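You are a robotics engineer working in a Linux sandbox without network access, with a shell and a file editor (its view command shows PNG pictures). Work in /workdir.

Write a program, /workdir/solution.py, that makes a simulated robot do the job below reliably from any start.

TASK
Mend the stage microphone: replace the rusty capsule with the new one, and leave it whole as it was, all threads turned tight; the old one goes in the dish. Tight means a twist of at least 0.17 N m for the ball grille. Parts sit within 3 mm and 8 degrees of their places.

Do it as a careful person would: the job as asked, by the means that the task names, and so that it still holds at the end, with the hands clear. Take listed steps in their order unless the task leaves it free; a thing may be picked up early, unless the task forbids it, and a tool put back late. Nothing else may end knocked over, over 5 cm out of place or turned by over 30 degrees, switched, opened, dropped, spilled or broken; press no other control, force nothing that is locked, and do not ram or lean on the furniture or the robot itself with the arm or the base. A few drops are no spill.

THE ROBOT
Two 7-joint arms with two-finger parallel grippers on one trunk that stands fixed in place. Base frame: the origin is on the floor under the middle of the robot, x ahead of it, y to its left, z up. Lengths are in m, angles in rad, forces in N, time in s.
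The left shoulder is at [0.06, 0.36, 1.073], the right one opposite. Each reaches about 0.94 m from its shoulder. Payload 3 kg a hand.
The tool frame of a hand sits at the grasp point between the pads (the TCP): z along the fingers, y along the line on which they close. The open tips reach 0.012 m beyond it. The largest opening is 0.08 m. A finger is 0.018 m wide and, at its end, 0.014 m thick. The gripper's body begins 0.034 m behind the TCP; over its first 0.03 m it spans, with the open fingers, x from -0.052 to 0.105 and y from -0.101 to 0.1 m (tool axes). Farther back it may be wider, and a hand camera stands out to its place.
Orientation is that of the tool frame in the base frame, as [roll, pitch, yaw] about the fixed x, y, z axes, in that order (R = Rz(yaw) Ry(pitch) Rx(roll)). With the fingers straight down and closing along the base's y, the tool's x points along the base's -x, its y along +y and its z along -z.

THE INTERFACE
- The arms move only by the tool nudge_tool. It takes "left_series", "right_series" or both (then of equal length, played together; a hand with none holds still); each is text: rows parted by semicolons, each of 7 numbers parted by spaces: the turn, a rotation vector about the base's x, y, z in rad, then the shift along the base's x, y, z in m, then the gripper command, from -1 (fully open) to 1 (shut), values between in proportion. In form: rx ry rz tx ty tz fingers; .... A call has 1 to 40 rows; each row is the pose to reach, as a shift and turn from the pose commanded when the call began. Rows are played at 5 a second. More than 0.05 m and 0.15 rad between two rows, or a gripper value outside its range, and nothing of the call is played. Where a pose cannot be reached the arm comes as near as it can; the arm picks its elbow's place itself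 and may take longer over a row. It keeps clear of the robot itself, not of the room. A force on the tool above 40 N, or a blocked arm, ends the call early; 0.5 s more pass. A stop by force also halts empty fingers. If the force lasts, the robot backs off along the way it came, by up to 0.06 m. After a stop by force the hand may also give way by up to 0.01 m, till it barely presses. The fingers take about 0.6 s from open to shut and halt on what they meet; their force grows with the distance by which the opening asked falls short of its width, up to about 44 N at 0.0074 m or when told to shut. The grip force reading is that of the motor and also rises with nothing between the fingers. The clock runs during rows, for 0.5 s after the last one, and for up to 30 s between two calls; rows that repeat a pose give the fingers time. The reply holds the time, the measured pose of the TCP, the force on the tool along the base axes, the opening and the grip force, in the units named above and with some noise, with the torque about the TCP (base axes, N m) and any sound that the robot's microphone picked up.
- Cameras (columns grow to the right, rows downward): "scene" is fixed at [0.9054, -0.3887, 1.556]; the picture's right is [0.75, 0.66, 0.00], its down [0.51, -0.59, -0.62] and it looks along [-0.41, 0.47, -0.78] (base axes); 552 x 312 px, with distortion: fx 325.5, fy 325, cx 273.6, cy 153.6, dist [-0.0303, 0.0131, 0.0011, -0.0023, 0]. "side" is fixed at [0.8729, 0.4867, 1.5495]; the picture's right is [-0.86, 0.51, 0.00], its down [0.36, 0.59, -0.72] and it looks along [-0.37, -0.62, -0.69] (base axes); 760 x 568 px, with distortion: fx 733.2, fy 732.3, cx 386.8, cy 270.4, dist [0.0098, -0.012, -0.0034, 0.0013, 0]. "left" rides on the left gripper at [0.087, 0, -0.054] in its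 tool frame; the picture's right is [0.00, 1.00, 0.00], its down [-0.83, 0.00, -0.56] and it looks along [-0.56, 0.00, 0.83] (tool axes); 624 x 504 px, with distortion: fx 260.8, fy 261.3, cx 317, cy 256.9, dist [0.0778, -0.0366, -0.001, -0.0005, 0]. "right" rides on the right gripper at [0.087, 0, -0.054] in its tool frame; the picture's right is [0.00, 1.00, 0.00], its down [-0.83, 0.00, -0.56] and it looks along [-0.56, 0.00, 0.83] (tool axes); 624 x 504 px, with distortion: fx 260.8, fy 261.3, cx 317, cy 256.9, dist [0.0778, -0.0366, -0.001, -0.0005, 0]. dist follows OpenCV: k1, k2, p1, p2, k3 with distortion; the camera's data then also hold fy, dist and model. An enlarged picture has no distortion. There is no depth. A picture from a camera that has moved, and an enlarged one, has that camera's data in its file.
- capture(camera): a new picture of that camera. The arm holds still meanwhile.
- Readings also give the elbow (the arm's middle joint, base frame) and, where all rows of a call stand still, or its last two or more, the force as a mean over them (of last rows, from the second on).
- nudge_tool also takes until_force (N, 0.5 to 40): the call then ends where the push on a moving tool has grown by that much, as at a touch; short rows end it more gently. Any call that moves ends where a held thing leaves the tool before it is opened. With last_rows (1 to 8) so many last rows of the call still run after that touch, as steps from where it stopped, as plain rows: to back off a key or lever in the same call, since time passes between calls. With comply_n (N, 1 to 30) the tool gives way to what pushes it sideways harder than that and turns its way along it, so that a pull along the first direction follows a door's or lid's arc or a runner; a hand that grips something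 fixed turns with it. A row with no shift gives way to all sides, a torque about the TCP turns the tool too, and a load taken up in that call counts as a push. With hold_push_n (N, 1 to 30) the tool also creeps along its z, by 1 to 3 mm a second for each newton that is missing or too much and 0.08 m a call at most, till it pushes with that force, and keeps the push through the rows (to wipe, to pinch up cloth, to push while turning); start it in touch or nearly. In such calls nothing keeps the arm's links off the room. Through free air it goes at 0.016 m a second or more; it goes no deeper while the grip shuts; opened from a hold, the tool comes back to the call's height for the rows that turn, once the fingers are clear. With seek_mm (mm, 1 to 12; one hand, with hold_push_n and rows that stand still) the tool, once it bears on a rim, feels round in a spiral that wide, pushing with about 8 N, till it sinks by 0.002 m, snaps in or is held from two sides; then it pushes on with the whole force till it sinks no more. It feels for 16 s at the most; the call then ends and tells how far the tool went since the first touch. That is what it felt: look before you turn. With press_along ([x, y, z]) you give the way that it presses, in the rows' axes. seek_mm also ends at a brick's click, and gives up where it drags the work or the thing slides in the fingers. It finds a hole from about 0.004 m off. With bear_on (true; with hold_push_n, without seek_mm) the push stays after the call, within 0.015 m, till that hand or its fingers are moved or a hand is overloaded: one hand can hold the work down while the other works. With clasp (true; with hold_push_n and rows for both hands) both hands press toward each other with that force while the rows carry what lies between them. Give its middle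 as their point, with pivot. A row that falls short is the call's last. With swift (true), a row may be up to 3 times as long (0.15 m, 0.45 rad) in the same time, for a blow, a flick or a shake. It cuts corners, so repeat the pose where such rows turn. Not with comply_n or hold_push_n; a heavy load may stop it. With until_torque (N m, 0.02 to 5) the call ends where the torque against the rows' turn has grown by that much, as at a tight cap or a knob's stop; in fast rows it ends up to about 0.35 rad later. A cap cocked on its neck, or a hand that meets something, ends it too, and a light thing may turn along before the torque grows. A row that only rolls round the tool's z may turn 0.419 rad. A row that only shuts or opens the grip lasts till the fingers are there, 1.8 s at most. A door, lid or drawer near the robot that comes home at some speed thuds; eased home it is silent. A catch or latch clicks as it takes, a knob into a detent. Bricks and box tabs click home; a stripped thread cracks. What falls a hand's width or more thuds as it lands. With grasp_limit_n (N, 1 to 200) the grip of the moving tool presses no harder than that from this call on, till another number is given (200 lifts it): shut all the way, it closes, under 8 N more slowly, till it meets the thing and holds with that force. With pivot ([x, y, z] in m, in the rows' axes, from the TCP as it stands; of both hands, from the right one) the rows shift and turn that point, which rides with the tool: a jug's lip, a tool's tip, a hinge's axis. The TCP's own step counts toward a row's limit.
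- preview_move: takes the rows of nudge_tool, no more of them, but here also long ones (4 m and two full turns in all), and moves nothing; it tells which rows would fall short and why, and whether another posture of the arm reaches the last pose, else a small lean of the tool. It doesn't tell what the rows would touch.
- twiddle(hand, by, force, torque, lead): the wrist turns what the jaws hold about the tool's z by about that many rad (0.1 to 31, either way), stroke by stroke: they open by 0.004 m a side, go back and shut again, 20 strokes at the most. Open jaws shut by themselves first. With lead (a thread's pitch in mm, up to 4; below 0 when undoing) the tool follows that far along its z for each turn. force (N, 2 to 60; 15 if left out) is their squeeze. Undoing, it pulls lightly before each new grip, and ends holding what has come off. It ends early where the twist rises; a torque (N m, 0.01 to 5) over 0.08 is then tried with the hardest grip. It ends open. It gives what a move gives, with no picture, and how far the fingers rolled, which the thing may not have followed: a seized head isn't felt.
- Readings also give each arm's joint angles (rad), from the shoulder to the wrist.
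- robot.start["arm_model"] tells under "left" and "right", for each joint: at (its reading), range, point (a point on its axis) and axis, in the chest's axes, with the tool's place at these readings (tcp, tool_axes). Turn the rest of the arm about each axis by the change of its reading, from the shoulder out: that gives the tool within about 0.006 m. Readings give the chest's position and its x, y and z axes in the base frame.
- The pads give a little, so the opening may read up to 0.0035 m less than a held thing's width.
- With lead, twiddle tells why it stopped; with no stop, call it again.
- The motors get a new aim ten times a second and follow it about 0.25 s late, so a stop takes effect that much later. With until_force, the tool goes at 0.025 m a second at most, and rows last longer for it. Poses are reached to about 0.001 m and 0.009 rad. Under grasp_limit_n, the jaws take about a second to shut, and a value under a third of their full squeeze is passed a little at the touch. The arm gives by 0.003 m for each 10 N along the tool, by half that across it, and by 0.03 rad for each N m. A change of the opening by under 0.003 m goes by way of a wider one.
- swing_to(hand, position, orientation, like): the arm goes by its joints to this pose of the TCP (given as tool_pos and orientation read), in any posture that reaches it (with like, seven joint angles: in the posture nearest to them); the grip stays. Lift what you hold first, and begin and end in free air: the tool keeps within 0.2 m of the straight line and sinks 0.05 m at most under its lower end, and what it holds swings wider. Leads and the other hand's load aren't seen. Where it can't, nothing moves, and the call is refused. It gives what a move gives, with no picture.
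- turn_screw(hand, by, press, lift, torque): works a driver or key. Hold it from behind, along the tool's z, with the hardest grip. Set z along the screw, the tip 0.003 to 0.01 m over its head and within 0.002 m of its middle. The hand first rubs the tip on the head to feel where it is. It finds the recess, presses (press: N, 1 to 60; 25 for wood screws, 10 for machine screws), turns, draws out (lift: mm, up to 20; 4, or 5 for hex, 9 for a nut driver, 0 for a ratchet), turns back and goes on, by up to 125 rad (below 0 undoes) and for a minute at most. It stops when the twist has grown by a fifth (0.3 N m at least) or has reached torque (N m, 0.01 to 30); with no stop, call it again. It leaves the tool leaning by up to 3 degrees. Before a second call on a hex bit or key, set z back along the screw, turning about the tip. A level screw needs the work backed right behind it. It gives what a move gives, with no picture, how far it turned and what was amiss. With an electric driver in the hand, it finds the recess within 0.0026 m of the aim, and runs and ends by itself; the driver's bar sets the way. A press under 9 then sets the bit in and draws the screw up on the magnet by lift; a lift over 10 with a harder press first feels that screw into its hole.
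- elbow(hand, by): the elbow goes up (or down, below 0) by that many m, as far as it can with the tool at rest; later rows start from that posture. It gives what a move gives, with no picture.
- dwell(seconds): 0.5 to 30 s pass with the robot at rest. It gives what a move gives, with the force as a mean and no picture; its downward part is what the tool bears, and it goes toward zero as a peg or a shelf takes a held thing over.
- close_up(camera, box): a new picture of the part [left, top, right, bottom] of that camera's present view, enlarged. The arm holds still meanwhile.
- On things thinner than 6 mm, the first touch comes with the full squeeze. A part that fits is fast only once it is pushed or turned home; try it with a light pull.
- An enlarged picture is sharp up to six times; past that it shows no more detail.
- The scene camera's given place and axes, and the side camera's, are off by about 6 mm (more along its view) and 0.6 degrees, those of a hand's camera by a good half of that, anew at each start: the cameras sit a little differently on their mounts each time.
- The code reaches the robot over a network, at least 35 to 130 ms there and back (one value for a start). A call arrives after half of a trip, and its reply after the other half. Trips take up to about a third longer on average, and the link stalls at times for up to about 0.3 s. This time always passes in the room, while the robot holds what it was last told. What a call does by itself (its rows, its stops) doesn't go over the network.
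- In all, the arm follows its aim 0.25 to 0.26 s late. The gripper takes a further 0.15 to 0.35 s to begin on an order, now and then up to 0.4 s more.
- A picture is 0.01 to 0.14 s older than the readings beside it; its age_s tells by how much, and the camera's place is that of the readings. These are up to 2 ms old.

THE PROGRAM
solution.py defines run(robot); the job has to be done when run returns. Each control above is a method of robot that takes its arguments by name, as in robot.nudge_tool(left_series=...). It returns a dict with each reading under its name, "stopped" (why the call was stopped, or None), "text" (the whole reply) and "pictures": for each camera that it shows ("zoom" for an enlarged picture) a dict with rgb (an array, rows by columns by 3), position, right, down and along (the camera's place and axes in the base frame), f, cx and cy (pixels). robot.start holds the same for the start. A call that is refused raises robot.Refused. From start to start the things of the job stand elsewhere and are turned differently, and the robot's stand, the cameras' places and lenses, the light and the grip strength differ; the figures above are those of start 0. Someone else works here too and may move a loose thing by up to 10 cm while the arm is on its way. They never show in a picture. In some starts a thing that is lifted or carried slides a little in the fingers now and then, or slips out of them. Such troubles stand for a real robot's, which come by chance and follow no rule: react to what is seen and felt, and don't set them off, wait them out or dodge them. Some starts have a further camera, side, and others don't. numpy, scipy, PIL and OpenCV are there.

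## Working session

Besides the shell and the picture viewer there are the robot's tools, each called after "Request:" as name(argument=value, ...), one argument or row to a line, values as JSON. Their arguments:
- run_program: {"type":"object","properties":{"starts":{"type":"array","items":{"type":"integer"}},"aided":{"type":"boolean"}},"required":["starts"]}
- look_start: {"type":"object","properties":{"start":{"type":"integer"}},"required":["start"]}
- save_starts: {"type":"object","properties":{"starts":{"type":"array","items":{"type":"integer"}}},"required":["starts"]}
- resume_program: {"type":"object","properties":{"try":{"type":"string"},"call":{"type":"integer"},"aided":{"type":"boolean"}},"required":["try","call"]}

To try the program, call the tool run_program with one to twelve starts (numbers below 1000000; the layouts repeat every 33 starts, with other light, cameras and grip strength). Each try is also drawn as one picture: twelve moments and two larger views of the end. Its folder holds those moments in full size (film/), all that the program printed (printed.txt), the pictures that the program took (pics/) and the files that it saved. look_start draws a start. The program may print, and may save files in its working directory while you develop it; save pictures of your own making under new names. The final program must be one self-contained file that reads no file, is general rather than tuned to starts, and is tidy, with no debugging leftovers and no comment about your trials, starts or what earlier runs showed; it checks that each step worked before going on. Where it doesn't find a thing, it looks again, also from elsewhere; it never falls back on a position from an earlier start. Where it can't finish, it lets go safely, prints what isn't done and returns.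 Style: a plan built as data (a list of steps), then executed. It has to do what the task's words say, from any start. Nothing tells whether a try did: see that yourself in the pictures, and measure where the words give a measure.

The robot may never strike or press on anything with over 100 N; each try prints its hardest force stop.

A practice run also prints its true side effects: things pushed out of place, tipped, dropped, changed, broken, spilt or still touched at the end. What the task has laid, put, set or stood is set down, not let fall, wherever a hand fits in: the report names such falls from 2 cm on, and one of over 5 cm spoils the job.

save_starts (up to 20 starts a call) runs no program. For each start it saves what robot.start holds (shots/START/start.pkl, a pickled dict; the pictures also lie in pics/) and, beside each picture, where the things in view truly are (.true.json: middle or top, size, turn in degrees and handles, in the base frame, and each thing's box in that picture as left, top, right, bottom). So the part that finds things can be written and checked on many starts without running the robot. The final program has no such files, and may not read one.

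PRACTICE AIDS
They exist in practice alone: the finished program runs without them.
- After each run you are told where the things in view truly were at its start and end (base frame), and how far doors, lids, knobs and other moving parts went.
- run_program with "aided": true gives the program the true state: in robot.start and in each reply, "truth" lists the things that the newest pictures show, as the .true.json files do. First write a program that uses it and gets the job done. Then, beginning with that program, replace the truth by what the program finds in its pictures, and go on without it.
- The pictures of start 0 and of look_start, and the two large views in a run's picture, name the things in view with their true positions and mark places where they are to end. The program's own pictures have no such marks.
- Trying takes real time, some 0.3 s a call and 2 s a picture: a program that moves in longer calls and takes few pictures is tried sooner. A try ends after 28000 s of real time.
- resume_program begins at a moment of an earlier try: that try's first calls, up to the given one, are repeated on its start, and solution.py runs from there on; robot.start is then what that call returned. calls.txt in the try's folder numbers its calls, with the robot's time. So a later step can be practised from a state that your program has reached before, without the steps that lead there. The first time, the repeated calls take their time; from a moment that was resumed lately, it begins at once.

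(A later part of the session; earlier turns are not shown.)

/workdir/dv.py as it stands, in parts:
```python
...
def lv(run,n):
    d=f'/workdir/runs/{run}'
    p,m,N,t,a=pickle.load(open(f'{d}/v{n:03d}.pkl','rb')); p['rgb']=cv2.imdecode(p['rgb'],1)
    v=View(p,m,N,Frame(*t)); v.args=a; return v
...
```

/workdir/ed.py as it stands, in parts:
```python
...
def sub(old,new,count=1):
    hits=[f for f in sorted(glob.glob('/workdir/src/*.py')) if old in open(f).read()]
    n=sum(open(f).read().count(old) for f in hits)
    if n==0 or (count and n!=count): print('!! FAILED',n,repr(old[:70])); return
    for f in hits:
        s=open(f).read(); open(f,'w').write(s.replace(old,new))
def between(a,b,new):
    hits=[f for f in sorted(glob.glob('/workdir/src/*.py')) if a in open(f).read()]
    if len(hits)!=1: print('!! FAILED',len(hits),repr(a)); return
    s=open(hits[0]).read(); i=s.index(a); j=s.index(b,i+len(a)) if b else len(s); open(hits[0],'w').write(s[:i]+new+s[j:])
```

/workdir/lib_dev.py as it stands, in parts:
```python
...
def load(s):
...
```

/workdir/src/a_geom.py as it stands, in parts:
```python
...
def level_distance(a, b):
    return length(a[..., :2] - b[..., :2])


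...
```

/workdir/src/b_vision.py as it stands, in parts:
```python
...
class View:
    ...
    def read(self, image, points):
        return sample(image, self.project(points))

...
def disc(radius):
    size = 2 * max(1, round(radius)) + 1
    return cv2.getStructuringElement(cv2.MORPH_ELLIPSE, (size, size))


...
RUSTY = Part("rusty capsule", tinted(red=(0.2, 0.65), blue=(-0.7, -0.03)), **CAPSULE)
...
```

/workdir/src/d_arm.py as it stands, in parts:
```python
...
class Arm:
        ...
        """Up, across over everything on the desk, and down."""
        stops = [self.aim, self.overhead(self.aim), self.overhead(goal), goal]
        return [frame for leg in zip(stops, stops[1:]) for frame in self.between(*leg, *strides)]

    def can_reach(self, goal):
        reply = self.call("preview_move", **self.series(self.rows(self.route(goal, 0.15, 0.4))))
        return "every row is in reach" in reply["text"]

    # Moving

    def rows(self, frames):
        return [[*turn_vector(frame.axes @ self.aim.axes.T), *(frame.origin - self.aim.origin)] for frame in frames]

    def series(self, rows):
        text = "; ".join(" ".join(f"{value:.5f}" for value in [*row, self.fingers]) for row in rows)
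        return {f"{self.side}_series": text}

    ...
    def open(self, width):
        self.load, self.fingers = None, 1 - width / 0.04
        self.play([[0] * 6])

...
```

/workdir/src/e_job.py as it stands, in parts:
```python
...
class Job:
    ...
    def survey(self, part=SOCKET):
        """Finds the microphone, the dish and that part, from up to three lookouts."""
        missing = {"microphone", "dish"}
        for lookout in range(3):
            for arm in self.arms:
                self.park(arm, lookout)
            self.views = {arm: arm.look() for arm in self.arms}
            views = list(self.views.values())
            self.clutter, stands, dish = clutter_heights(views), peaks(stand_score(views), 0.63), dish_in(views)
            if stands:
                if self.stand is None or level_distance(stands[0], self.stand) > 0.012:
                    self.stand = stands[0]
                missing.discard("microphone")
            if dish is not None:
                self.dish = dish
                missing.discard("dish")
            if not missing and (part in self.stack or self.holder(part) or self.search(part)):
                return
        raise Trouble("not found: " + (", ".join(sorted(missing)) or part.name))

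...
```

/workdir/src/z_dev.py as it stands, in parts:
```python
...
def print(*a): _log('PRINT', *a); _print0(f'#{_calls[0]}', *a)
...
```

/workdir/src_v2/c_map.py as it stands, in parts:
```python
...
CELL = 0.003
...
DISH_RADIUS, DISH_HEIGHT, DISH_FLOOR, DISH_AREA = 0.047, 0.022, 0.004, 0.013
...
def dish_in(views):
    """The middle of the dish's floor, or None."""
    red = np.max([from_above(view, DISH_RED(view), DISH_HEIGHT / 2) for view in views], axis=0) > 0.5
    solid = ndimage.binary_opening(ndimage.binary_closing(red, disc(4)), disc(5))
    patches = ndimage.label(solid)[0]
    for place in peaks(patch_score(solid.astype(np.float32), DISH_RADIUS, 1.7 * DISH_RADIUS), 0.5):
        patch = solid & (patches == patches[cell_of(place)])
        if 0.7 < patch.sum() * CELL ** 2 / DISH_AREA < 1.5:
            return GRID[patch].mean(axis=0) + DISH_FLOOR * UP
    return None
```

```bash
cd /workdir && cat src/a_geom.py src/b_vision.py
```

```text
"""Replaces the rusty capsule of a stage microphone with a new one.

The microphone stands loose on the desk. From the top it is a stack of a screwed-on ball grille, a
foam liner and the capsule, which plugs into a brass socket. All of them are round, so the hand
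cameras measure each one by fitting its outline. PLAN, at the end of the file, lists the steps.
Lengths are in m, angles in rad, forces in N.
"""
from contextlib import suppress
from dataclasses import dataclass
from functools import cached_property, lru_cache
from typing import Callable, NamedTuple

import cv2
import numpy as np
from scipy import ndimage
from scipy.optimize import least_squares, minimize
from scipy.spatial import ConvexHull
from scipy.spatial.transform import Rotation


class Trouble(Exception):
    """Something did not go as it should; the step may be tried again."""


# ------------------------------------------------------------------------------------- geometry

UP = np.array([0.0, 0.0, 1.0])
ACROSS = np.array([0.0, 1.0, 0.0])      # in a tool's axes, the line on which the fingers close
FINGERS_DOWN = np.diag([-1.0, 1.0, -1.0])


def length(vector):
    return np.linalg.norm(vector, axis=-1)


def unit(vector):
    return vector / np.maximum(length(vector), 1e-12)[..., None]


def turn(rotation_vector):
    return Rotation.from_rotvec(rotation_vector).as_matrix()


def turn_vector(matrix):
    return Rotation.from_matrix(matrix).as_rotvec()


def angle_between(a, b):
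    return np.arctan2(length(np.cross(a, b)), a @ b)


def swing(a, b):
    """Rotation vector of the shortest turn from direction a to direction b."""
    return unit(np.cross(a, b)) * angle_between(a, b)


def heading(angle):
    return np.array([np.cos(angle), np.sin(angle), 0.0])


def bearing(start, end):
    return np.arctan2(end[1] - start[1], end[0] - start[0])


def at_height(point, z):
    return np.array([point[0], point[1], z])


def level_distance(a, b):
    return length(a[..., :2] - b[..., :2])


def frame_about(axis):
    """Axes with z along the given one and y level."""
    y = unit(np.cross(UP, axis)) if abs(axis[2]) < 0.999999 else ACROSS
    x = unit(np.cross(y, axis))
    return np.column_stack([x, np.cross(axis, x), axis])


def circle(radius, height=0.0, count=96):
    angles = np.linspace(0, 2 * np.pi, count, endpoint=False)
    return np.column_stack([radius * np.cos(angles), radius * np.sin(angles), np.full(count, height)])


def revolved(profile):
    return np.vstack([circle(radius, height) for radius, height in profile])


class Pose(NamedTuple):
    """Where a round part is: the middle of its lower end, and the direction to its top."""
    foot: np.ndarray
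    axis: np.ndarray = UP

    def at(self, height):
        return self.foot + height * self.axis

    def place(self, points):
        return self.foot + points @ frame_about(self.axis).T

    @property
    def tilt(self):
        return angle_between(self.axis, UP)


class Frame(NamedTuple):
    """Place and axes of a tool or a camera."""
    origin: np.ndarray
    axes: np.ndarray

    def outward(self, points):
        return self.origin + points @ self.axes.T

    def inward(self, points):
        return (points - self.origin) @ self.axes

    def shifted(self, shift):
        return Frame(self.origin + shift, self.axes)


# ------------------------------------------------------------------------------------- pictures

class View:
    """A picture with its camera. `mount` corrects the camera's given place and axes, and `neutral`
    is the tint that grey things have in it."""

    def __init__(self, picture, mount, neutral, tool):
        self.picture, self.mount, self.neutral, self.tool = picture, mount, neutral, tool
        axes = np.column_stack([picture[key] for key in ("right", "down", "along")])
        given = Frame(np.asarray(picture["position"], float), turn(turn_vector(axes)))
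        self.camera = Frame(given.outward(mount[:3]), given.axes @ turn(mount[3:]))
        self.focal = np.array([picture["f"], picture.get("fy", picture["f"])])
        self.centre = np.array([picture["cx"], picture["cy"]])

    def remounted(self, change):
        return View(self.picture, self.mount + change, self.neutral, self.tool)

    def project(self, points):
        local = self.camera.inward(points)
        flat = np.clip(local[..., :2] / np.maximum(local[..., 2:], 1e-3), -9, 9)
        x, y = flat[..., 0], flat[..., 1]
        k1, k2, p1, p2, k3 = self.picture.get("dist", np.zeros(5))
        r2 = np.minimum(x * x + y * y, 2.6)
        radial = 1 + r2 * (k1 + r2 * (k2 + r2 * k3))
        bent = [x * radial + 2 * p1 * x * y + p2 * (r2 + 2 * x * x),
                y * radial + 2 * p2 * x * y + p1 * (r2 + 2 * y * y)]
        return np.stack(bent, axis=-1) * self.focal + self.centre

    def rays(self, pixels):
        """Directions through pixels of an enlarged picture, which has no distortion."""
        flat = (pixels - self.centre) / self.focal
        return unit(np.concatenate([flat, np.ones_like(flat[..., :1])], axis=-1)) @ self.camera.axes.T

    def scale(self, point):
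        """Pixels to the metre at that point."""
        return self.focal[0] / max(self.camera.inward(point)[2], 0.03)

    def read(self, image, points):
        return sample(image, self.project(points))

    @cached_property
    def log_rgb(self):
        return np.log(cv2.GaussianBlur(np.asarray(self.picture["rgb"], np.float32), (0, 0), 0.8) + 6)

    @cached_property
    def brightness(self):
        return self.log_rgb.mean(axis=2)

    @cached_property
    def tint(self):
        """Log ratios of red and of blue to green; shade hardly changes them."""
        return (self.log_rgb[..., [0, 2]] - self.log_rgb[..., [1]] - self.neutral).astype(np.float32)


def sample(image, pixels):
    """The image at an array of pixel places; zero outside of it."""
    grid = pixels.astype(np.float32).reshape(-1, pixels.shape[-2], 2)
    values = cv2.remap(np.asarray(image, np.float32), grid, None, cv2.INTER_LINEAR)
    return values.reshape(pixels.shape[:-1] + image.shape[2:])


def ramp(values, zero, one):
    return np.clip((values - zero) / (one - zero), 0, 1)


def disc(radius):
    size = 2 * max(1, round(radius)) + 1
    return cv2.getStructuringElement(cv2.MORPH_ELLIPSE, (size, size))


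def tinted(red, blue):
    """A test, from 0 to 1 for each pixel, for a tint within these two ranges."""
    def likeness(view, _scale=None):
        low, high = np.transpose([red, blue])
        return ramp(np.minimum(view.tint - low, high - view.tint).min(axis=2), -0.05, 0.05)
    return likeness


def meshed(view, scale):
    """The same for wire mesh: bright and dark side by side, or from afar just a light grey."""
    if scale < 1500:
        return ramp(view.brightness - desk_colour(view)[0], 0.3, 0.8) * (length(view.tint) < 0.3)
    cell = disc(0.002 * scale)
    bright = cv2.morphologyEx(view.brightness, cv2.MORPH_CLOSE, cell)
    dark = cv2.morphologyEx(view.brightness, cv2.MORPH_OPEN, cell)
    return ramp(bright - dark, 0.12, 0.45)


# ---------------------------------------------------------------------------------------- parts

@dataclass(frozen=True, eq=False)
class Part:
    name: str
    likeness: Callable      # how its pixels look
    profile: tuple          # radius and height over its foot along the body that looks like that
    neck: tuple = ()        # the same for a plug or collar under that body
    seat: float = 0.0       # height of its foot over the desk when it is in its place
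    entry: float = 0.0      # how far over that place it first meets the microphone
    play: float = 0.0       # how far over that place it may stay when it is merely put on
    grip: float = 0.0       # height over its foot at which it is held
    squeeze: float = 0.0

    @cached_property
    def radius(self):
        return max(radius for radius, _ in self.profile)

    @cached_property
    def height(self):
        return self.profile[-1][1]

    @cached_property
    def middle(self):
        return (self.profile[0][1] + self.height) / 2

    @cached_property
    def points(self):
        return revolved(self.profile)

    def centred(self, point, axis=UP):
        return Pose(point - self.middle * axis, axis)

    def base(self, pose):
        """The point under its middle at the level on which it rests in that pose."""
        lowest = np.dot(self.profile + self.neck, [-np.sin(pose.tilt), np.cos(pose.tilt)]).min()
        return at_height(pose.at(self.middle), pose.foot[2] + lowest)

    def resting(self, base, axis=UP):
        pose = self.centred(base, axis)
        return Pose(pose.foot + base - self.base(pose), axis)

    def span(self, in_hand=None):
        """Its width between the fingers, which hold it by its sides or else by its ends."""
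        return self.height if in_hand and abs(in_hand.axis[1]) > 0.7 else 2 * self.radius


def can_profile(radius, bottom, top, rounding):
    arc = np.linspace(0, np.pi / 2, 5)
    return ((radius, bottom), *zip(radius - rounding * (1 - np.cos(arc)), top - rounding * (1 - np.sin(arc))))


def ball_profile(radius, middle):
    arc = np.linspace(0, np.pi, 41)
    return tuple(zip(radius * np.sin(arc), middle - radius * np.cos(arc)))


CAPSULE = dict(profile=can_profile(0.012, 0.009, 0.0326, 0.0006), neck=((0.0098, 0.0), (0.0098, 0.009)),
               seat=0.130, entry=0.009, play=0.002, grip=0.025, squeeze=20)
VENT_RING, VENT_SIZE = circle(0.007, 0.0329, 96), 0.0026
VENTS = VENT_RING[::12].copy()
NEW = Part("new capsule", tinted(red=(-9, -0.2), blue=(0.2, 9)), **CAPSULE)
RUSTY = Part("rusty capsule", tinted(red=(0.2, 0.65), blue=(-0.7, -0.03)), **CAPSULE)
LINER = Part("foam liner", tinted(red=(-0.2, 0.2), blue=(-9, -0.45)), can_profile(0.0148, 0.0, 0.0291, 0.001),
             seat=0.139, entry=0.024, play=0.002, grip=0.017, squeeze=15)
GRILLE = Part("ball grille", meshed, ball_profile(0.026, 0.028), neck=((0.0177, 0.0), (0.0177, 0.01)),
              seat=0.130, entry=0.038, play=0.0055, grip=0.024, squeeze=25)
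SOCKET = Part("brass socket", tinted(red=(0.05, 0.6), blue=(-9, -0.8)), ((0.015, 0.0),), seat=0.139)


# -------------------------------------------------------------------------------- outline fitting

class Fit(NamedTuple):
    pose: Pose
    quality: float          # share of the outline that lies on an edge of the part's colour
    remount: np.ndarray


def outline(part, frame, view, count=120):
    """Points of the part, in its own axes, along its outline in the view, and the outward normals."""
    pixels = view.project(frame.outward(part.points))
    hull = ConvexHull(pixels, qhull_options="QJ").vertices
    loop = np.append(hull, hull[0])
    sides = np.diff(pixels[loop], axis=0)
    along = np.append(0, np.cumsum(length(sides)))
    spots = (np.arange(count) + 0.5) / count * along[-1]
    points = np.column_stack([np.interp(spots, along, column) for column in part.points[loop].T])
    normals = unit(sides[np.searchsorted(along, spots) - 1])[:, ::-1] * [1, -1]
    in_tool = view.tool.inward(frame.outward(points))
    visible = (np.abs(in_tool[:, [0, 2]]).max(axis=1) > 0.012) | (np.abs(in_tool[:, 1]) < 0.85 * part.radius)
    if part.neck and frame.inward(view.camera.origin)[2] < part.height:
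        neck = cv2.convexHull(np.float32(view.project(frame.outward(revolved(part.neck)))))
        visible &= [cv2.pointPolygonTest(neck, pixel, False) < 0 for pixel in view.project(frame.outward(points))]
    return points[visible], normals[visible]


def edges_near(view, likeness, pixels, normals, reach):
    """Along each normal, the sharpest edge at which the part's colour ends; whether that is within
    the picture; and whether it is a clear edge with that colour on its inner side."""
    steps = np.arange(-reach - 8, reach + 8, 0.25)
    lines = pixels[:, None] + steps[:, None] * normals[:, None]
    like, colours = sample(likeness, lines), sample(view.log_rgb, lines)
    ending = -25 * ndimage.gaussian_filter1d(like, 10, axis=1, order=1)
    sharpness = length(ndimage.gaussian_filter1d(np.exp(colours), 3, axis=1, order=1))
    best = np.argmax(np.maximum(ending, 0.02) * sharpness * (np.abs(steps) <= reach), axis=1)
    inner, edge, outer = ((np.arange(len(pixels)), best + shift) for shift in (-16, 0, 16))
    clear = (ending[edge] > 0.2) | (like[inner] > 0.5) & (length(colours[inner] - colours[outer]) > 0.3)
    return lines[edge], colours[outer].min(axis=1) > 1, clear


def fit_outline(part, views, guess, away=0.03, lift=0.02, tilt=0.3, calibrate=False):
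    """The pose whose outline lies best on the edges in the views. `away`, `lift` and `tilt` tell how
    uncertain the guess is in distance, height and direction; `calibrate` frees the camera's mount too."""
    middle, axes = guess.at(part.middle), frame_about(guess.axis)
    ways = turn(bearing(views[0].camera.origin, middle) * UP)
    spread = np.array([away, 0.03, lift] + [tilt] * 3 + [0.5] + ([0.003] * 3 + [0.006] * 3) * calibrate)
    scales = [view.scale(middle) for view in views]
    likenesses = [part.likeness(view, scale) for view, scale in zip(views, scales)]

    def unpack(state):
        change = state * spread
        turned = turn(change[3:6]) @ axes
        frame = Frame(middle + ways @ change[:3] - part.middle * turned[:, 2], turned)
        return frame, change[6], [view.remounted(change[7:]) for view in views] if calibrate else views

    def misses(state, matches):
        frame, swell, seen = unpack(state)
        return np.concatenate([(((view.project(frame.outward(points)) - edges) * normals).sum(axis=1) + swell)
                               / max(0.7, 0.00012 * scale)
                               for view, scale, (points, normals, edges) in zip(seen, scales, matches)])

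    def costs(state, matches):
        miss = misses(state, matches)
        return np.concatenate([0.5 * np.sign(miss) * np.sqrt(np.log1p(miss ** 2)), state])

    state = np.zeros(len(spread))
    for reach in (0.005, 0.003, 0.0015, 0.0008, 0.0008):
        frame, _, seen = unpack(state)
        matches, coloured, count = [], [], 0
        for view, likeness, scale in zip(seen, likenesses, scales):
            points, normals = outline(part, frame, view)
            pixels = view.project(frame.outward(points))
            edges, framed, ends = edges_near(view, likeness, pixels, normals, max(5, reach * scale))
            matches.append((points[framed], normals[framed], edges[framed]))
            coloured.extend(ends[framed])
            count += len(points)
        state = least_squares(costs, state, args=(matches,), max_nfev=15).x
    frame = unpack(state)[0]
    hits = (np.abs(misses(state, matches)) < 2.5) & np.array(coloured, bool)
    return Fit(Pose(frame.origin, frame.axes[:, 2]), hits.sum() / max(count, 1), (state * spread)[7:])


def shift_onto_colour(part, view, guess):
    """The guess, moved level to where the picture shows a patch of the part's colour and size."""
    middle, shrink = guess.at(part.middle), 4
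    scale = view.scale(middle)
    likeness = cv2.resize(part.likeness(view, scale).astype(np.float32), None,
                          fx=1 / shrink, fy=1 / shrink, interpolation=cv2.INTER_AREA)
    corners = np.clip((view.project(guess.place(part.points)) - view.project(middle)) / shrink, -150, 150)
    border = 0.004 * scale / shrink
    half = int(np.abs(corners).max() + border + 2)
    inside = np.zeros((2 * half + 1,) * 2, np.float32)
    cv2.fillConvexPoly(inside, cv2.convexHull(np.int32(np.round(corners + half))), 1)
    around = cv2.dilate(inside, disc(border)) - inside
    if part is SOCKET:
        inside -= cv2.erode(inside, disc(border))
    match = cv2.filter2D(likeness, -1, inside / inside.sum() - 0.8 * around / around.sum(),
                         borderType=cv2.BORDER_CONSTANT)
    ray = view.rays((np.array(cv2.minMaxLoc(match)[3]) + 0.5) * shrink - 0.5)
    eye = view.camera.origin
    distance = (middle[2] - eye[2]) / ray[2] if ray[2] < -0.4 else length(middle - eye)
    return part.centred(eye + distance * ray, guess.axis)


def fit_all_round(part, views, guess, calibrate, height_known):
    """One pose for views from all sides. What they are off by in common is put down to the mount."""
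    singles = [fit_outline(part, [view], shift_onto_colour(part, view, guess), tilt=0.03).pose.at(part.middle)
               for view in views]
    middle = np.mean(singles, axis=0) if calibrate else np.median(singles, axis=0)
    if height_known:
        middle[2] = guess.at(part.middle)[2]
    offset = np.median([(middle - single) @ view.camera.axes for single, view in zip(singles, views)], axis=0)
    rough = np.append(offset, np.zeros(3)) * calibrate
    fit = fit_outline(part, [view.remounted(rough) for view in views], part.centred(middle, guess.axis),
                      lift=1e-4 if height_known else 0.003, tilt=1e-3 if part is GRILLE else 0.2, calibrate=calibrate)
    return fit._replace(remount=rough + fit.remount if calibrate else rough)


def mesh_wires(view, middle):
    """Directions along and across the clearest wires of the grille in the view."""
    eye = view.camera.origin
    rows, columns = np.mgrid[:view.brightness.shape[0]:3, :view.brightness.shape[1]:3].reshape(2, -1)
    pixels = np.column_stack([columns, rows]).astype(float)
    slopes = np.stack([cv2.Scharr(view.brightness, -1, *way)[rows, columns] for way in ((1, 0), (0, 1))], -1)
    rays = view.rays(pixels)
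    off_middle = length(np.cross(rays, middle - eye))
    chosen = np.argsort(-length(slopes) * (off_middle < 0.85 * GRILLE.radius))[:1200]
    chosen = chosen[off_middle[chosen] < 0.85 * GRILLE.radius]
    rays, pixels, slopes = rays[chosen], pixels[chosen], slopes[chosen]
    depth = rays @ (middle - eye) - np.sqrt(GRILLE.radius ** 2 - off_middle[chosen] ** 2)
    normals = unit(eye + depth[:, None] * rays - middle)
    along = unit(np.cross(normals, np.cross(rays, view.rays(pixels + unit(slopes)[:, ::-1] * [1, -1]))))
    return along, np.cross(normals, along)


def mesh_axis(views, middle, roughly=UP):
    """The grille's axis, from its wires: each runs either around the axis or toward it."""
    along, across = np.hstack([mesh_wires(view, middle) for view in views])

    def disorder(axes):
        return -np.exp(2 * np.cos(4 * np.arctan2(axes @ across.T, axes @ along.T))).sum(axis=-1)

    trials = np.vstack([circle(np.sin(tilt), np.cos(tilt), 72) for tilt in np.linspace(0, np.pi / 2, 19)])
    axis = unit(minimize(disorder, trials[np.argmin(disorder(trials))], method="Powell").x)
    return axis if axis @ roughly > 0 else -axis


def top_axis(part, views, pose):
    """The pose's axis or its reverse: at a part's foot, but not at its top, the rim stands out from
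    what lies within it."""
    radius, height = GRILLE.neck[0] if part is GRILLE else part.profile[0]
    middle, evidence = pose.at(part.middle), 0
    for view in views:
        facing = unit(view.camera.origin - middle) @ pose.axis
        foot_first = part.centred(middle, -np.sign(facing) * pose.axis)
        inner, rim = (view.read(view.log_rgb, foot_first.place(circle(share * radius, height))) for share in (0.74, 0.9))
        evidence += facing ** 3 * (0.5 - ramp((rim - inner).mean(axis=0).max(), 0, 0.3))
    return pose.axis if evidence > 0 else -pose.axis


def vents_pose(view, pose):
    """The new capsule's pose from the ring of vents in its top, or None where they don't all show."""
    size = VENT_SIZE * view.scale(pose.at(NEW.height))
    paint = 2 * view.log_rgb[..., 2] - view.log_rgb[..., 0]
    gaps = cv2.morphologyEx(paint, cv2.MORPH_BLACKHAT, np.ones((1, 2 * int(size) + 1), np.uint8))
    _, _, boxes, spots = cv2.connectedComponentsWithStats(np.uint8(gaps > 0.15 + 0.4 * cv2.dilate(gaps, disc(3))))
    spots = spots[np.abs(boxes[:, 2:4].max(axis=1) / size - 1) < 0.3]
    if size < 12 or len(spots) < len(VENTS):
        return None
    off_ring = length(spots[:, None] - view.project(pose.place(VENT_RING))).min(axis=1)
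    spots = spots[np.argsort(off_ring)[:len(VENTS)]]
    spots = spots[np.argsort(np.arctan2(*(spots - spots.mean(axis=0)).T))]
    _, rotation, shift = cv2.solvePnP(VENTS, (spots - view.centre) / view.focal, np.eye(3), None)
    found = Frame(view.camera.outward(shift.ravel()), view.camera.axes @ turn(rotation.ravel()))
    agree = length(view.project(found.outward(VENTS)) - spots).max() < 0.06 * size
    return Pose(found.origin, found.axes[:, 2]) if agree else None
```

```bash
cd /workdir && cat src/z_dev.py src/zz_drop.py; cat ed.py dv.py offl.py t_ex.py; cat lg.sh lc.sh ex.sh; ls; ls runs | tail -20
```

```text
# ======================= DEV HARNESS
import pickle as _pk, time as _tm, sys as _sys, traceback as _tb
np.set_printoptions(precision=2, suppress=True, linewidth=220)
_T = {}; _n = [0]; _calls = [0]; _LOG = []; _seen = {}
def _log(*a): _LOG.append(' '.join(str(x) for x in a))
def _who():
    return '<'.join(f.name for f in _tb.extract_stack()[::-1] if not f.name.startswith('_run') and f.name not in ('_who', '_play', 'follow', 'perform', 'run', '<module>', '_perform', '_measure', 'main', '_call'))[:44]
class _R:
    def __init__(s, r): s.r = r; s.start = r.start; s.Refused = r.Refused; s.upd(r.start)
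    def upd(s, rep):
        for t in rep.get('truth') or []:
            if isinstance(t, dict) and 'centre' in t:
                _T[t['name']] = t
    def __getattr__(s, name):
        def _call(**kw):
            rep = getattr(s.r, name)(**kw); s.upd(rep); _calls[0] += 1
            ex = [l for l in rep['text'].split('\n') if not l.startswith(('t:', 'left', 'right', 'chest', 'truth', 'stops so'))]
            if name == 'elbow': _log('  ELBOW', _calls[0], rep[kw['hand'] + '_elbow'], rep[kw['hand'] + '_tool_pos'], rep[kw['hand'] + '_joint angles'])
            if name not in ('capture', 'close_up') and ex: _log('      >>', name, ' | '.join(ex)[:260])
            return rep
        return _call
def _truth(n):
    t = _T.get(n); return f"{np.array(t['centre'])*1e3} z{t['foot_top_z'][0]} tilt{t['tilt']} yaw{t['yaw']}" if t else ''
_play0 = Arm.play
def _play(self, rows, **o):
    want = self.aim.origin + rows[-1][3:]
    try: return _play0(self, rows, **o)
    finally:
        r = self.reading
        _log(f"  #{_calls[0]} t{self.readings['t']} {self.side[0]} {_who()} n{len(rows)} p{r('tool_pos')*1e3} err{(r('tool_pos')-want)*1e3} F{r('force')} Mz{r('wrist_torque')[2]} w{r('width')} q{r('joint angles')}", o or '', _truth(self.load.name) if self.load else '', 'MIC', _truth('stage microphone handle'))
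Arm.play = _play
def _keep(fn):
    def f(self, *a):
        v = fn(self, *a); _n[0] += 1
        p = dict(v.picture); p['rgb'] = cv2.imencode('.png', p['rgb'])[1]
        _pk.dump((p, v.mount, v.neutral, tuple(v.tool), a), open('v%03d.pkl' % _n[0], 'wb')); _log(f'  #{_calls[0]} view {_n[0]} {self.side} {fn.__name__}')
        return v
    return f
Arm.look = _keep(Arm.look); Arm.close_up = _keep(Arm.close_up)
_fit0 = fit_outline
def fit_outline(part, views, guess, **k):
    f = _fit0(part, views, guess, **k); _log('    fit', part.name, 'guess', guess.foot * 1e3, guess.axis, '->', f.pose.foot * 1e3, f.pose.axis, 'q%.2f' % f.quality, (views[0].mount + f.remount) * 1e3 if len(f.remount) else ''); return f
_measure0 = measure
def _measure(arm, part, guess, **k):
    p = _measure0(arm, part, guess, **k)
    _log('  MEASURE', _who(), part.name, None if p is None else f'{p.at(part.height/2)*1e3} z{p.foot[2]*1e3:.1f} tilt{np.degrees(p.tilt):.1f}', 'TRUE', _truth(part.name if part is not SOCKET else 'stage microphone handle')); return p
measure = _measure
_perform0 = perform
def _perform(job, step):
    _log('STEP', step.what, 'call', _calls[0], 'cpu%.0f' % _tm.process_time())
    _pk.dump(dict(stand=job.stand, dish=job.dish, stack=[p.name for p in job.stack], loose={p.name: tuple(q) for p, q in job.loose.items()},
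                  arms=[(a.mount, a.neutral, a.calibrated, a.load and a.load.name, a.in_hand and tuple(a.in_hand), a.fingers) for a in job.arms]), open('state%03d.pkl' % _calls[0], 'wb'))
    return _perform0(job, step)
perform = _perform
_print0 = print
def print(*a): _log('PRINT', *a); _print0(f'#{_calls[0]}', *a)
_run0 = run
def run(robot):
    try: _run0(_R(robot))
    except Exception: _log(_tb.format_exc()); print(_tb.format_exc()[-200:])
    finally: open('log.txt', 'w').write('\n'.join(_LOG) + '\n')
_ex0 = Job.examine
def _examine(self, part, arm=None):
    n = len(_LOG); first = _n[0] + 1
    try: _ex0(self, part, arm)
    finally:
        _LOG[n:] = [l for l in _LOG[n:] if not l.startswith('    fit')]
        p = self.pose(part); _log('  EXAMINE', part.name, 'views', first, _n[0], p.at(part.height/2)*1e3, p.axis, 'tilt%.0f' % np.degrees(p.tilt), 'TRUE', _truth(part.name))
Job.examine = _examine
_far0 = fit_all_round
def fit_all_round(part, views, guess, *a):
    f = _far0(part, views, guess, *a); _log('    round', guess.axis, '->', f.pose.at(part.middle) * 1e3, f.pose.axis, 'q%.2f' % f.quality, f.remount * 1e3); return f
_pp0 = Job.plan_pick
def _plan_pick(self, part, goals, detour):
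    t = _tm.process_time(); r = _pp0(self, part, goals, detour); f = r.here.frame; lean, yaw = r.arm.lean_and_yaw(f)
    _log('  PLAN', part.name, r.arm.side, 'in_hand', r.in_hand.axis, 'lean%.0f' % np.degrees(length(lean)), 'camz%.2f' % f.axes[2, 0], 'yaw%.0f' % np.degrees(yaw), 'direct', r.direct, 'cost%.1f %.1f' % (r.here.cost, r.cost), 'cpu%.1f' % (_tm.process_time() - t)); return r
Job.plan_pick = _plan_pick
# ======================= DEV: lets go of each part once in mid-air, to exercise the recovery
_rng = [None]; _todo = {}
_travel0 = Arm.travel
def _travel(self, goal):
    if _rng[0] is None:
        _rng[0] = np.random.default_rng(int(abs(self.robot.start['pictures']['left']['f']) * 1e4) + SEED)
        _todo.update({p: 1 for p in DROP})
    if self.load and _todo.get(self.load) and not (self.load is GRILLE and _calls[0] < 110 and len(DROP) > 1):
        _todo[self.load] -= 1; lost = self.load
        frames = self.route(goal, 0.025)[:38]
        if length(goal.origin - self.aim.origin) < 0.09:
            _todo[lost] += 1; return _travel0(self, goal)
        k = int(_rng[0].integers(2, max(3, len(frames) - 5))); rows = self.rows(frames[:k + 4])
        txt = "; ".join(" ".join(f"{v:.5f}" for v in [*row, 1 if i < k else -1]) for i, row in enumerate(rows))
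        self.readings = self.call('nudge_tool', **{f'{self.side}_series': txt}); self.update_aim(np.array(rows[-1]), self.readings['stopped'] or '', 0)
        self.open(opening_for(lost)); raise Trouble(f'TEST DROP of the {lost.name}')
    return _travel0(self, goal)
Arm.travel = _travel
import glob
def sub(old,new,count=1):
    hits=[f for f in sorted(glob.glob('/workdir/src/*.py')) if old in open(f).read()]
    n=sum(open(f).read().count(old) for f in hits)
    if n==0 or (count and n!=count): print('!! FAILED',n,repr(old[:70])); return
    for f in hits:
        s=open(f).read(); open(f,'w').write(s.replace(old,new))
def between(a,b,new):
    hits=[f for f in sorted(glob.glob('/workdir/src/*.py')) if a in open(f).read()]
    if len(hits)!=1: print('!! FAILED',len(hits),repr(a)); return
    s=open(hits[0]).read(); i=s.index(a); j=s.index(b,i+len(a)) if b else len(s); open(hits[0],'w').write(s[:i]+new+s[j:])
import pickle,sys,glob,time
exec(''.join(open(f).read() for f in sorted(glob.glob('/workdir/src/[a-e]_*.py'))))
np.set_printoptions(precision=2,suppress=True,linewidth=200)
def lv(run,n):
    d=f'/workdir/runs/{run}'
    p,m,N,t,a=pickle.load(open(f'{d}/v{n:03d}.pkl','rb')); p['rgb']=cv2.imdecode(p['rgb'],1)
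    v=View(p,m,N,Frame(*t)); v.args=a; return v
def grey(a): return np.repeat(np.uint8(np.clip(a,0,1)*255)[...,None],3,2)
def bgr(v): return np.ascontiguousarray(v.picture['rgb'][...,::-1])
def sheet(ims,cols=3,w=520):
    ims=[cv2.resize(i,(w,w*503//624),interpolation=cv2.INTER_AREA) for i in ims]; ims+=[ims[0]*0]*(-len(ims)%cols)
    cv2.imwrite('/workdir/v/a.png',np.vstack([np.hstack(ims[k:k+cols]) for k in range(0,len(ims),cols)]))
def draw(part,v,pose):
    im=bgr(v); fr=Frame(pose.foot,frame_about(pose.axis)); P,n=outline(part,fr,v)
    for p in v.project(fr.outward(P)): cv2.circle(im,tuple(np.int32(np.round(p))),1,(0,255,0),-1)
    a,b=np.int32(v.project(np.array([pose.at(part.middle),pose.at(part.height)]))); cv2.arrowedLine(im,tuple(a),tuple(b),(255,0,255),1)
    return im
if __name__=='__main__':
    sheet([bgr(lv(sys.argv[1],int(n))) for n in sys.argv[2:]])
from dv import *
from lib_dev import load
PARTS={p.name:p for p in (NEW,RUSTY,LINER,GRILLE,SOCKET)}
class R: pass
def job_at(run,state,views):
    r=R(); r.start=load(int(run.split('start')[1])%33)[0]; j=Job(r)
    s=pickle.load(open(f'/workdir/runs/{run}/state{state:03d}.pkl','rb'))
    j.stand,j.dish=s['stand'],s['dish']; j.stack=[PARTS[n] for n in s['stack']]; j.loose={PARTS[n]:Pose(*p) for n,p in s['loose'].items()}
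    for a,x in zip(j.arms,s['arms']): a.mount,a.neutral,a.calibrated=x[:3]
    V=[lv(run,n) for n in views]; j.views=dict(zip(j.arms,V)); j.clutter=clutter_heights(V[:2])
    for v in V[2:]: j.clutter=np.minimum(j.clutter,clutter_heights([v]))
    return j
from offl import *
import re
np.set_printoptions(precision=2)
for d in sorted(glob.glob('runs/%s*'%sys.argv[1])):
    run=d[5:]; last=None
    for l in open(d+'/log.txt'):
        m=re.search(r'EXAMINE (.*) views (\d+) (\d+) .* TRUE \[(.*?)\] z\S+ tilt(\S+)',l)
        if not m or int(m[2])<20 or int(m[3])-int(m[2])!=5: continue
        part=PARTS[m[1]]; t=np.array([float(x) for x in m[4].split()])/1e3
        V=[lv(run,n) for n in range(int(m[2]),int(m[3]),2)]; mid=V[0].args[0]
        key=(part,tuple(np.round(mid/.03)),m[5])
        if key==last: continue
        last=key
        fits=[fit_all_round(part,V,part.centred(mid,a),False,False) for a in attitudes_of(part)]
        f=max(fits,key=lambda e:e.quality); c=f.pose.at(part.middle); ax=mesh_axis(V,c) if part is GRILLE else f.pose.axis
        ax=top_axis(part,V,part.centred(c,ax)); p=part.centred(c,ax); ev=[]
        r,h=GRILLE.neck[0] if part is GRILLE else part.profile[0]
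        for v in V:
            fa=unit(v.camera.origin-c)@ax; q=part.centred(c,-np.sign(fa)*ax); i,o=(v.read(v.log_rgb,q.place(circle(s*r,h))) for s in (.74,.9)); ev.append('%.1f:%.2f'%(fa,(o-i).mean(0).max()))
        print(run[:3],run[9:],m[2],part.name[:5],'q%.2f'%f.quality,np.round((p.at(part.height/2)-t)*1e3),'tilt %.0f/%s'%(np.degrees(p.tilt),m[5]),*ev,flush=True)
#!/bin/bash
# lg.sh run pattern
cat /workdir/runs/$1/log.txt | sed -E 's/<?_run_?[a-z_<]*//; s/ +/ /g; s/\[ /[/g' | grep -E "$2"
#!/bin/bash
# lc.sh run from to [regex]
/workdir/lg.sh $1 . | awk -v a=$2 -v b=$3 '{ if (match($0,/^ #[0-9]+/)) n=substr($0,3,RLENGTH-2)+0; if (n>=a && n<=b) print }' | grep -E "${4:-.}" | sed -E 's/ q\[[^]]*\]//; s/ MIC .*//; s/ yaw[-0-9.]+//g; s/ t[0-9.]+ ([lr]) / \1 /' | cut -c1-190
#!/bin/bash
/workdir/lc.sh $1 ${2:-0} ${3:-9999} "${4:-EXAM|PLAN}" | sed -E 's/ cpu.*//; s/capsule//; s/foam//; s/ball//; s/ Mz[-0-9.]+//; s/\{[^}]*\}//; s/ +/ /g'
base.py
build.sh
dv.py
e1.py
e2.py
e3.py
e4.py
e5.py
e6.py
e7.py
e8.py
e9.py
e_.py
ed.py
errs.py
ex.sh
inhand.py
lc.sh
lg.sh
lib_dev.py
micmove.py
mont.py
offl.py
pics
runs
shots
solution.py
src
src_v1
src_v2
start0
t_a.py
t_aff.py
t_b.py
t_c.py
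t_cal.py
t_col.py
t_dim.py
t_dim2.py
t_dim3.py
t_ex.py
t_fit.py
t_hand.py
t_map.py
t_plan.py
v
vis0.py
022_start23
022_start24
022_start25
022_start26
023_start17
024_start17
025_start17
026_start17
027_start15
027_start16
027_start20
027_start21
027_start23
027_start24
028_start27
028_start28
028_start29
028_start30
028_start31
028_start32
```

```bash
cd /workdir && grep -l "not found: dish" runs/*/printed.txt; for r in 028_start27 028_start28 028_start30 028_start31 027_start20; do echo == $r; cat runs/$r/printed.txt | cut -c1-150 | head -14; done; cat lib_dev.py t_map.py | head -70
```

```text
runs/028_start31/printed.txt
== 028_start27
#98 While trying to set the liner aside: TEST DROP of the foam liner.
#141 While trying to put the rusty capsule in the dish: TEST DROP of the rusty capsule.
#180 While trying to put the rusty capsule in the dish: not found: rusty capsule.
#219 While trying to put the rusty capsule in the dish: not found: rusty capsule.
#258 While trying to put the rusty capsule in the dish: not found: rusty capsule.
#308 While trying to put the rusty capsule in the dish: not found: rusty capsule.
#363 While trying to put the rusty capsule in the dish: the place to look at is outside the picture.
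#388 While trying to put the rusty capsule in the dish: the place to look at is outside the picture.
#392 Not done: put the rusty capsule in the dish; plug the new capsule in; put the liner back; put the grille back; screw the grille tight; see that t
== 028_start28
#90 While trying to set the liner aside: TEST DROP of the foam liner.
#135 While trying to put the rusty capsule in the dish: TEST DROP of the rusty capsule.
#162 While trying to put the rusty capsule in the dish: the hand met something on its way to the rusty capsule.
#190 While trying to put the rusty capsule in the dish: the hand met something on its way to the rusty capsule.
#218 While trying to put the rusty capsule in the dish: the hand met something on its way to the rusty capsule.
#246 While trying to put the rusty capsule in the dish: the hand met something on its way to the rusty capsule.
#273 While trying to put the rusty capsule in the dish: the hand met something on its way to the rusty capsule.
#323 While trying to put the rusty capsule in the dish: the hand met something on its way to the rusty capsule.
#328 Not done: put the rusty capsule in the dish; plug the new capsule in; put the liner back; put the grille back; screw the grille tight; see that t
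== 028_start30
#92 While trying to set the liner aside: TEST DROP of the foam liner.
#134 While trying to put the rusty capsule in the dish: TEST DROP of the rusty capsule.
#178 While trying to plug the new capsule in: the new capsule is not where it was.
#191 While trying to plug the new capsule in: TEST DROP of the new capsule.
#257 While trying to put the grille back: TEST DROP of the ball grille.
#350 While trying to put the grille back: the ball grille did not go on.
#413 While trying to put the grille back: the ball grille did not go on.
#473 While trying to put the grille back: the ball grille did not go on.
#533 While trying to put the grille back: the ball grille did not go on.
#594 While trying to put the grille back: the ball grille did not go on.
#657 While trying to put the grille back: the ball grille did not go on.
#660 Not done: put the grille back; screw the grille tight; see that the rusty capsule is still in the dish; draw the hands back.
== 028_start31
#90 While trying to set the liner aside: TEST DROP of the foam liner.
#135 While trying to put the rusty capsule in the dish: TEST DROP of the rusty capsule.
#184 While trying to plug the new capsule in: TEST DROP of the new capsule.
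#265 While trying to put the grille back: TEST DROP of the ball grille.
#297 While trying to put the grille back: the ball grille is sliding out of the fingers.
#387 While trying to put the grille back: the ball grille found nothing to stand on.
#399 While trying to put the grille back: not found: dish.
#413 While trying to put the grille back: not found: dish.
#426 While trying to put the grille back: not found: dish.
#440 While trying to put the grille back: not found: dish.
#451 Not done: put the grille back; screw the grille tight; see that the rusty capsule is still in the dish; draw the hands back.
== 027_start20
#91 While trying to set the liner aside: TEST DROP of the foam liner.
#136 While trying to put the rusty capsule in the dish: the rusty capsule has slipped out of the fingers.
#193 While trying to put the rusty capsule in the dish: not found: rusty capsule.
#270 While trying to put the rusty capsule in the dish: not found: rusty capsule.
#356 While trying to put the rusty capsule in the dish: not found: rusty capsule.
#434 While trying to put the rusty capsule in the dish: not found: rusty capsule.
#505 While trying to put the rusty capsule in the dish: not found: rusty capsule.
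#594 While trying to put the rusty capsule in the dish: not found: rusty capsule.
#598 Not done: put the rusty capsule in the dish; plug the new capsule in; put the liner back; put the grille back; screw the grille tight; see that t
import pickle, json, glob, numpy as np
def load(s):
    d=pickle.load(open(f'shots/{s}/start.pkl','rb'))
    T={}
    for f in glob.glob(f'shots/{s}/pics/*.true.json'):
        cam=f.split('_')[-1].split('.')[0]
        for t in json.load(open(f))['things']:
            T.setdefault(t['name'],dict(t,cams=[]))['cams'].append(cam)
    return d,T
from t_fit import *
from lib_dev import load
exec(open('src/c_map.py').read())
def wide(p):
    v=View(p,np.zeros(6),np.zeros(2),None); A=v.camera.axes@CAM.axes.T
    return View(p,np.zeros(6),desk_colour(v)[1],Frame(v.camera.origin-A@CAM.origin,A))
if __name__=='__main__':
  ims=[]
  for s in range(53):
    d,T=load(s); V=[wide(d['pictures'][c]) for c in ('left','right','scene')]
    out=f'{s} '
    for n,sc in (('ball grille',stand_score(V[:2])),('new capsule',part_score(NEW,V[:2]))):
        P=peaks(sc,0.1); out+=' | '+' '.join('%d:%.2f'%(level_distance(p,np.array(T[n]['centre']))*1e3,sc[cell_of(p)]) for p in P)
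    for W in (V[:2],V[:1],V[1:2]):
        q=dish_in(W); out+=' | dish '+('None' if q is None else '%d'%(level_distance(q,np.array(T['scrap']['top']))*1e3))
    print(out)
    if s in (1,6,8,13,21,40):
        t=time.time(); H=clutter_heights(V); im=from_above(V[0],V[0].picture['rgb'])[...,::-1].astype(np.uint8)
        ims.append(np.hstack([im,cv2.applyColorMap(np.uint8(np.sqrt(H/0.25)*255),cv2.COLORMAP_TURBO)]))
  print(time.time()-t)
  cv2.imwrite('v/a.png',np.vstack([np.hstack(ims[k:k+2]) for k in (0,2,4)]))
```

```bash
cd /workdir && cat > e_.py <<'EOF'
from ed import *
sub('''    solid = ndimage.binary_opening(ndimage.binary_closing(red, disc(4)), disc(5))
''','''    solid = ndimage.binary_opening(ndimage.binary_fill_holes(ndimage.binary_closing(red, disc(4))), disc(5))
''')
sub('''        if 0.7 < patch.sum() * CELL ** 2 / DISH_AREA < 1.5:
''','''        if 0.7 < patch.sum() * CELL ** 2 / DISH_AREA < 1.5 and red[patch].mean() > 0.6:
''')
sub('''        missing = {"microphone", "dish"}
''','''        missing = {"microphone", "dish"} if self.dish is None or part is RUSTY else {"microphone"}
''')
between('    def can_reach(self, goal):','    # Moving','')
EOF
cp src/c_map.py /tmp/c_map_old.py; python e_.py
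cat > t_dish.py <<'EOF'
from offl import *
import re
from multiprocessing import Pool
old={}; old.update(globals()); exec(open('/tmp/c_map_old.py').read(),old)
def f(d):
    run=d[5:]; out=[]
    try: L=open(d+'/log.txt').read()
    except: return []
    T=np.array(load(int(run.split('start')[1])%33)[1]['scrap']['top'])
    for m in re.finditer(r'view (\d+) (\w+) look',L):
        try: v=lv(run,int(m[1]))
        except Exception: continue
        a,b=old['dish_in']([v]),dish_in([v])
        g=lambda q: None if q is None else int(level_distance(q,T)*1e3)
        out.append((run,int(m[1]),m[2][0],g(a),g(b)))
    return out
if __name__=='__main__':
    R_=sum(Pool(4).map(f,sorted(glob.glob('runs/02[1-8]*'))),[])
    print(len(R_),sum(r[3] is not None for r in R_),sum(r[4] is not None for r in R_))
    D=[r for r in R_ if (r[3] is None)!=(r[4] is None) or (r[3] is not None and abs(r[3]-r[4])>4)]
    print(len(D)); print(*D[:70],sep='; ')
    print([r for r in R_ if r[4] and r[4]>25][:40])
EOF
nproc; time python t_dish.py
```

```text
2
719 401 479
78
('022_start19', 33, 'r', None, 11); ('022_start19', 47, 'r', None, 11); ('022_start21', 53, 'l', None, 1); ('022_start21', 54, 'r', None, 2); ('022_start26', 55, 'l', None, 1); ('027_start16', 81, 'l', None, 4); ('027_start16', 82, 'r', None, 2); ('027_start16', 86, 'l', None, 4); ('027_start16', 87, 'r', None, 2); ('027_start16', 125, 'l', None, 4); ('027_start16', 126, 'r', None, 2); ('027_start16', 136, 'l', None, 4); ('027_start21', 70, 'r', None, 0); ('027_start21', 83, 'l', None, 0); ('027_start21', 114, 'l', None, 2); ('027_start24', 68, 'r', None, 1); ('027_start24', 85, 'l', None, 4); ('027_start24', 86, 'r', None, 2); ('027_start24', 104, 'r', None, 1); ('027_start24', 128, 'r', None, 5); ('027_start24', 153, 'r', None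, 5); ('027_start24', 165, 'l', None, 9); ('027_start24', 167, 'l', None, 2); ('028_start29', 70, 'l', None, 3); ('028_start29', 71, 'r', None, 3); ('028_start29', 72, 'l', None, 5); ('028_start29', 73, 'r', None, 1); ('028_start29', 89, 'l', None, 3); ('028_start29', 90, 'r', None, 1); ('028_start29', 101, 'l', None, 1); ('028_start29', 106, 'l', None, 3); ('028_start29', 107, 'r', None, 3); ('028_start29', 108, 'l', None, 6); ('028_start29', 109, 'r', None, 1); ('028_start29', 125, 'l', None, 3); ('028_start29', 137, 'l', None, 1); ('028_start29', 142, 'l', None, 3); ('028_start29', 143, 'r', None, 3); ('028_start29', 144, 'l', None, 7); ('028_start29', 145, 'r', None, 0); ('028_start29', 192, 'l', None, 3); ('028_start29', 193, 'r', None, 6); ('028_start29', 221, 'l', None, 2); ('028_start29', 222, 'r', None, 6); ('028_start29', 234, 'l', None, 3); ('028_start29', 236, 'l', None, 1); ('028_start30', 66, 'l', None, 3); ('028_start30', 71, 'l', None, 3); ('028_start30', 100, 'l', None, 3); ('028_start30', 137, 'l', None, 3); ('028_start30', 159, 'l', None, 3); ('028_start30', 180, 'l', None, 3); ('028_start30', 201, 'l', None, 3); ('028_start30', 223, 'l', None, 4); ('028_start31', 69, 'l', None, 2); ('028_start31', 70, 'r', None, 6); ('028_start31', 101, 'l', None, 2); ('028_start31', 117, 'l', None, 13); ('028_start31', 120, 'l', None, 2); ('028_start31', 121, 'r', None, 7); ('028_start31', 135, 'l', None, 11); ('028_start31', 157, 'r', None, 7); ('028_start31', 159, 'r', None, 4); ('028_start31', 161, 'r', None, 6); ('028_start31', 163, 'r', None, 8); ('028_start31', 165, 'r', None, 4); ('028_start31', 167, 'r', None, 7); ('028_start31', 169, 'r', None, 7); ('028_start31', 171, 'r', None, 3); ('028_start31', 173, 'r', None, 6)
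[('022_start22', 34, 'l', 27, 27), ('022_start22', 67, 'l', 27, 27)]
real	0m27.792s
user	0m44.682s
sys	0m9.384s
```

```bash
cd /workdir && time python t_ex.py '02[78]' 2>&1 | grep -E "new|rusty" | cut -c1-110
```

```text
027 15 58 rusty q0.98 [-0.  1.  0.] tilt 180/180 -0.9:0.23 -0.9:0.16 -0.9:0.20
027 15 81 new c q0.83 [-1.  1.  0.] tilt 91/90 0.4:0.07 -0.0:-0.24 -0.4:0.16
027 16 58 rusty q0.96 [-1. -1. -0.] tilt 91/90 -0.4:0.31 0.5:-0.00 -0.1:0.26
027 16 97 new c q1.00 [-1. -0.  1.] tilt 0/0 0.9:-0.01 0.9:0.00 0.9:-0.00
027 16 135 rusty q0.87 [ 8.  2. -0.] tilt 89/90 0.7:0.12 0.2:0.38 -0.1:0.04
027 20 68 rusty q0.13 [1047. 1122.  771.] tilt 89/90 0.4:-0.07 -0.0:-0.02 0.0:-0.00
027 20 100 rusty q0.20 [1019. 1109.  760.] tilt 89/90 0.3:-0.01 0.6:0.07 -0.1:-0.02
027 20 121 rusty q0.25 [1052. 1116.  764.] tilt 90/90 0.3:-0.07 0.5:0.19 0.1:-0.72
027 20 153 rusty q0.17 [1042. 1121.  759.] tilt 89/90 0.4:-0.02 -0.1:0.04 -0.1:-0.09
027 20 174 rusty q0.22 [1053. 1111.  755.] tilt 92/90 0.3:-0.11 0.5:0.09 0.0:-1.10
027 20 195 rusty q0.25 [1021. 1114.  746.] tilt 90/90 0.3:0.01 0.6:0.03 -0.1:-0.05
027 20 212 rusty q0.13 [1014. 1117.  766.] tilt 88/90 0.4:0.09 -0.2:-0.02 -0.1:-0.03
027 20 233 rusty q0.19 [1048. 1121.  763.] tilt 87/90 0.4:-0.01 -0.0:0.03 0.1:-0.06
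027 20 314 rusty q0.32 [1048. 1117.  767.] tilt 92/90 0.3:0.01 0.5:0.03 0.0:-0.01
027 20 335 rusty q0.17 [1047. 1122.  766.] tilt 88/90 0.4:-0.02 -0.0:0.01 0.1:-0.00
027 20 341 rusty q0.13 [ 978. 1115.  761.] tilt 89/90 0.2:-0.04 0.5:-0.02 0.5:-0.00
027 20 358 rusty q0.15 [1064. 1118.  737.] tilt 20/90 0.7:0.07 0.6:-0.07 0.9:0.05
027 21 57 rusty q1.00 [-0. -1. -0.] tilt 0/0 0.8:0.02 0.8:-0.00 0.9:0.01
027 21 80 new c q0.83 [-1. -0. -0.] tilt 91/90 0.4:0.05 -0.5:0.37 0.1:-0.02
027 23 59 rusty q0.91 [-0. -1. -0.] tilt 91/90 0.5:-0.00 -0.0:-0.08 -0.3:-0.09
027 24 55 rusty q0.94 [ 1. -0.  1.] tilt 91/90 -0.3:0.13 0.1:0.04 0.2:0.01
027 24 78 new c q0.96 [0. 0. 1.] tilt 91/90 -0.4:0.17 -0.0:-0.16 0.2:0.06
027 24 162 rusty q0.77 [ 0.  0. -0.] tilt 90/90 -0.2:0.25 -0.4:0.29 0.4:0.05
028 27 177 rusty q0.07 [  39. -169.  782.] tilt 86/90 -0.0:0.01 -0.1:-0.46 0.4:0.06
028 28 58 rusty q0.87 [-9.  4. -0.] tilt 89/90 -0.1:-0.03 -0.3:-0.06 0.5:0.03
028 29 58 rusty q0.91 [ 4. -9. -1.] tilt 89/90 -0.2:0.06 0.5:0.08 -0.2:0.05
028 29 83 new c q0.75 [ 1. -1. -1.] tilt 179/180 -0.9:0.38 -0.9:0.51 -0.9:0.33
028 29 231 rusty q0.81 [ 1. -0. -1.] tilt 90/90 -0.1:0.42 -0.2:0.23 0.3:0.08
028 30 55 rusty q0.99 [0. 0. 1.] tilt 0/0 0.9:-0.00 0.9:-0.01 0.9:0.03
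028 30 81 new c q1.00 [ 1. -0.  1.] tilt 0/0 0.9:-0.01 0.9:0.00 0.9:0.01
028 31 57 rusty q0.84 [ 0. -1.  0.] tilt 92/90 -0.6:0.26 -0.5:0.33 0.1:0.05
028 31 80 new c q0.99 [ 0. -0. -0.] tilt 90/90 0.1:-0.03 0.4:-0.00 -0.5:0.22
028 32 57 rusty q0.97 [-0. -1. -0.] tilt 1/0 0.9:-0.01 0.9:0.04 0.9:0.00
028 32 80 new c q1.00 [ 0. -1.  0.] tilt 0/0 0.9:0.01 0.9:-0.00 0.9:0.02
real	2m58.454s
user	2m38.859s
sys	0m10.303s
```

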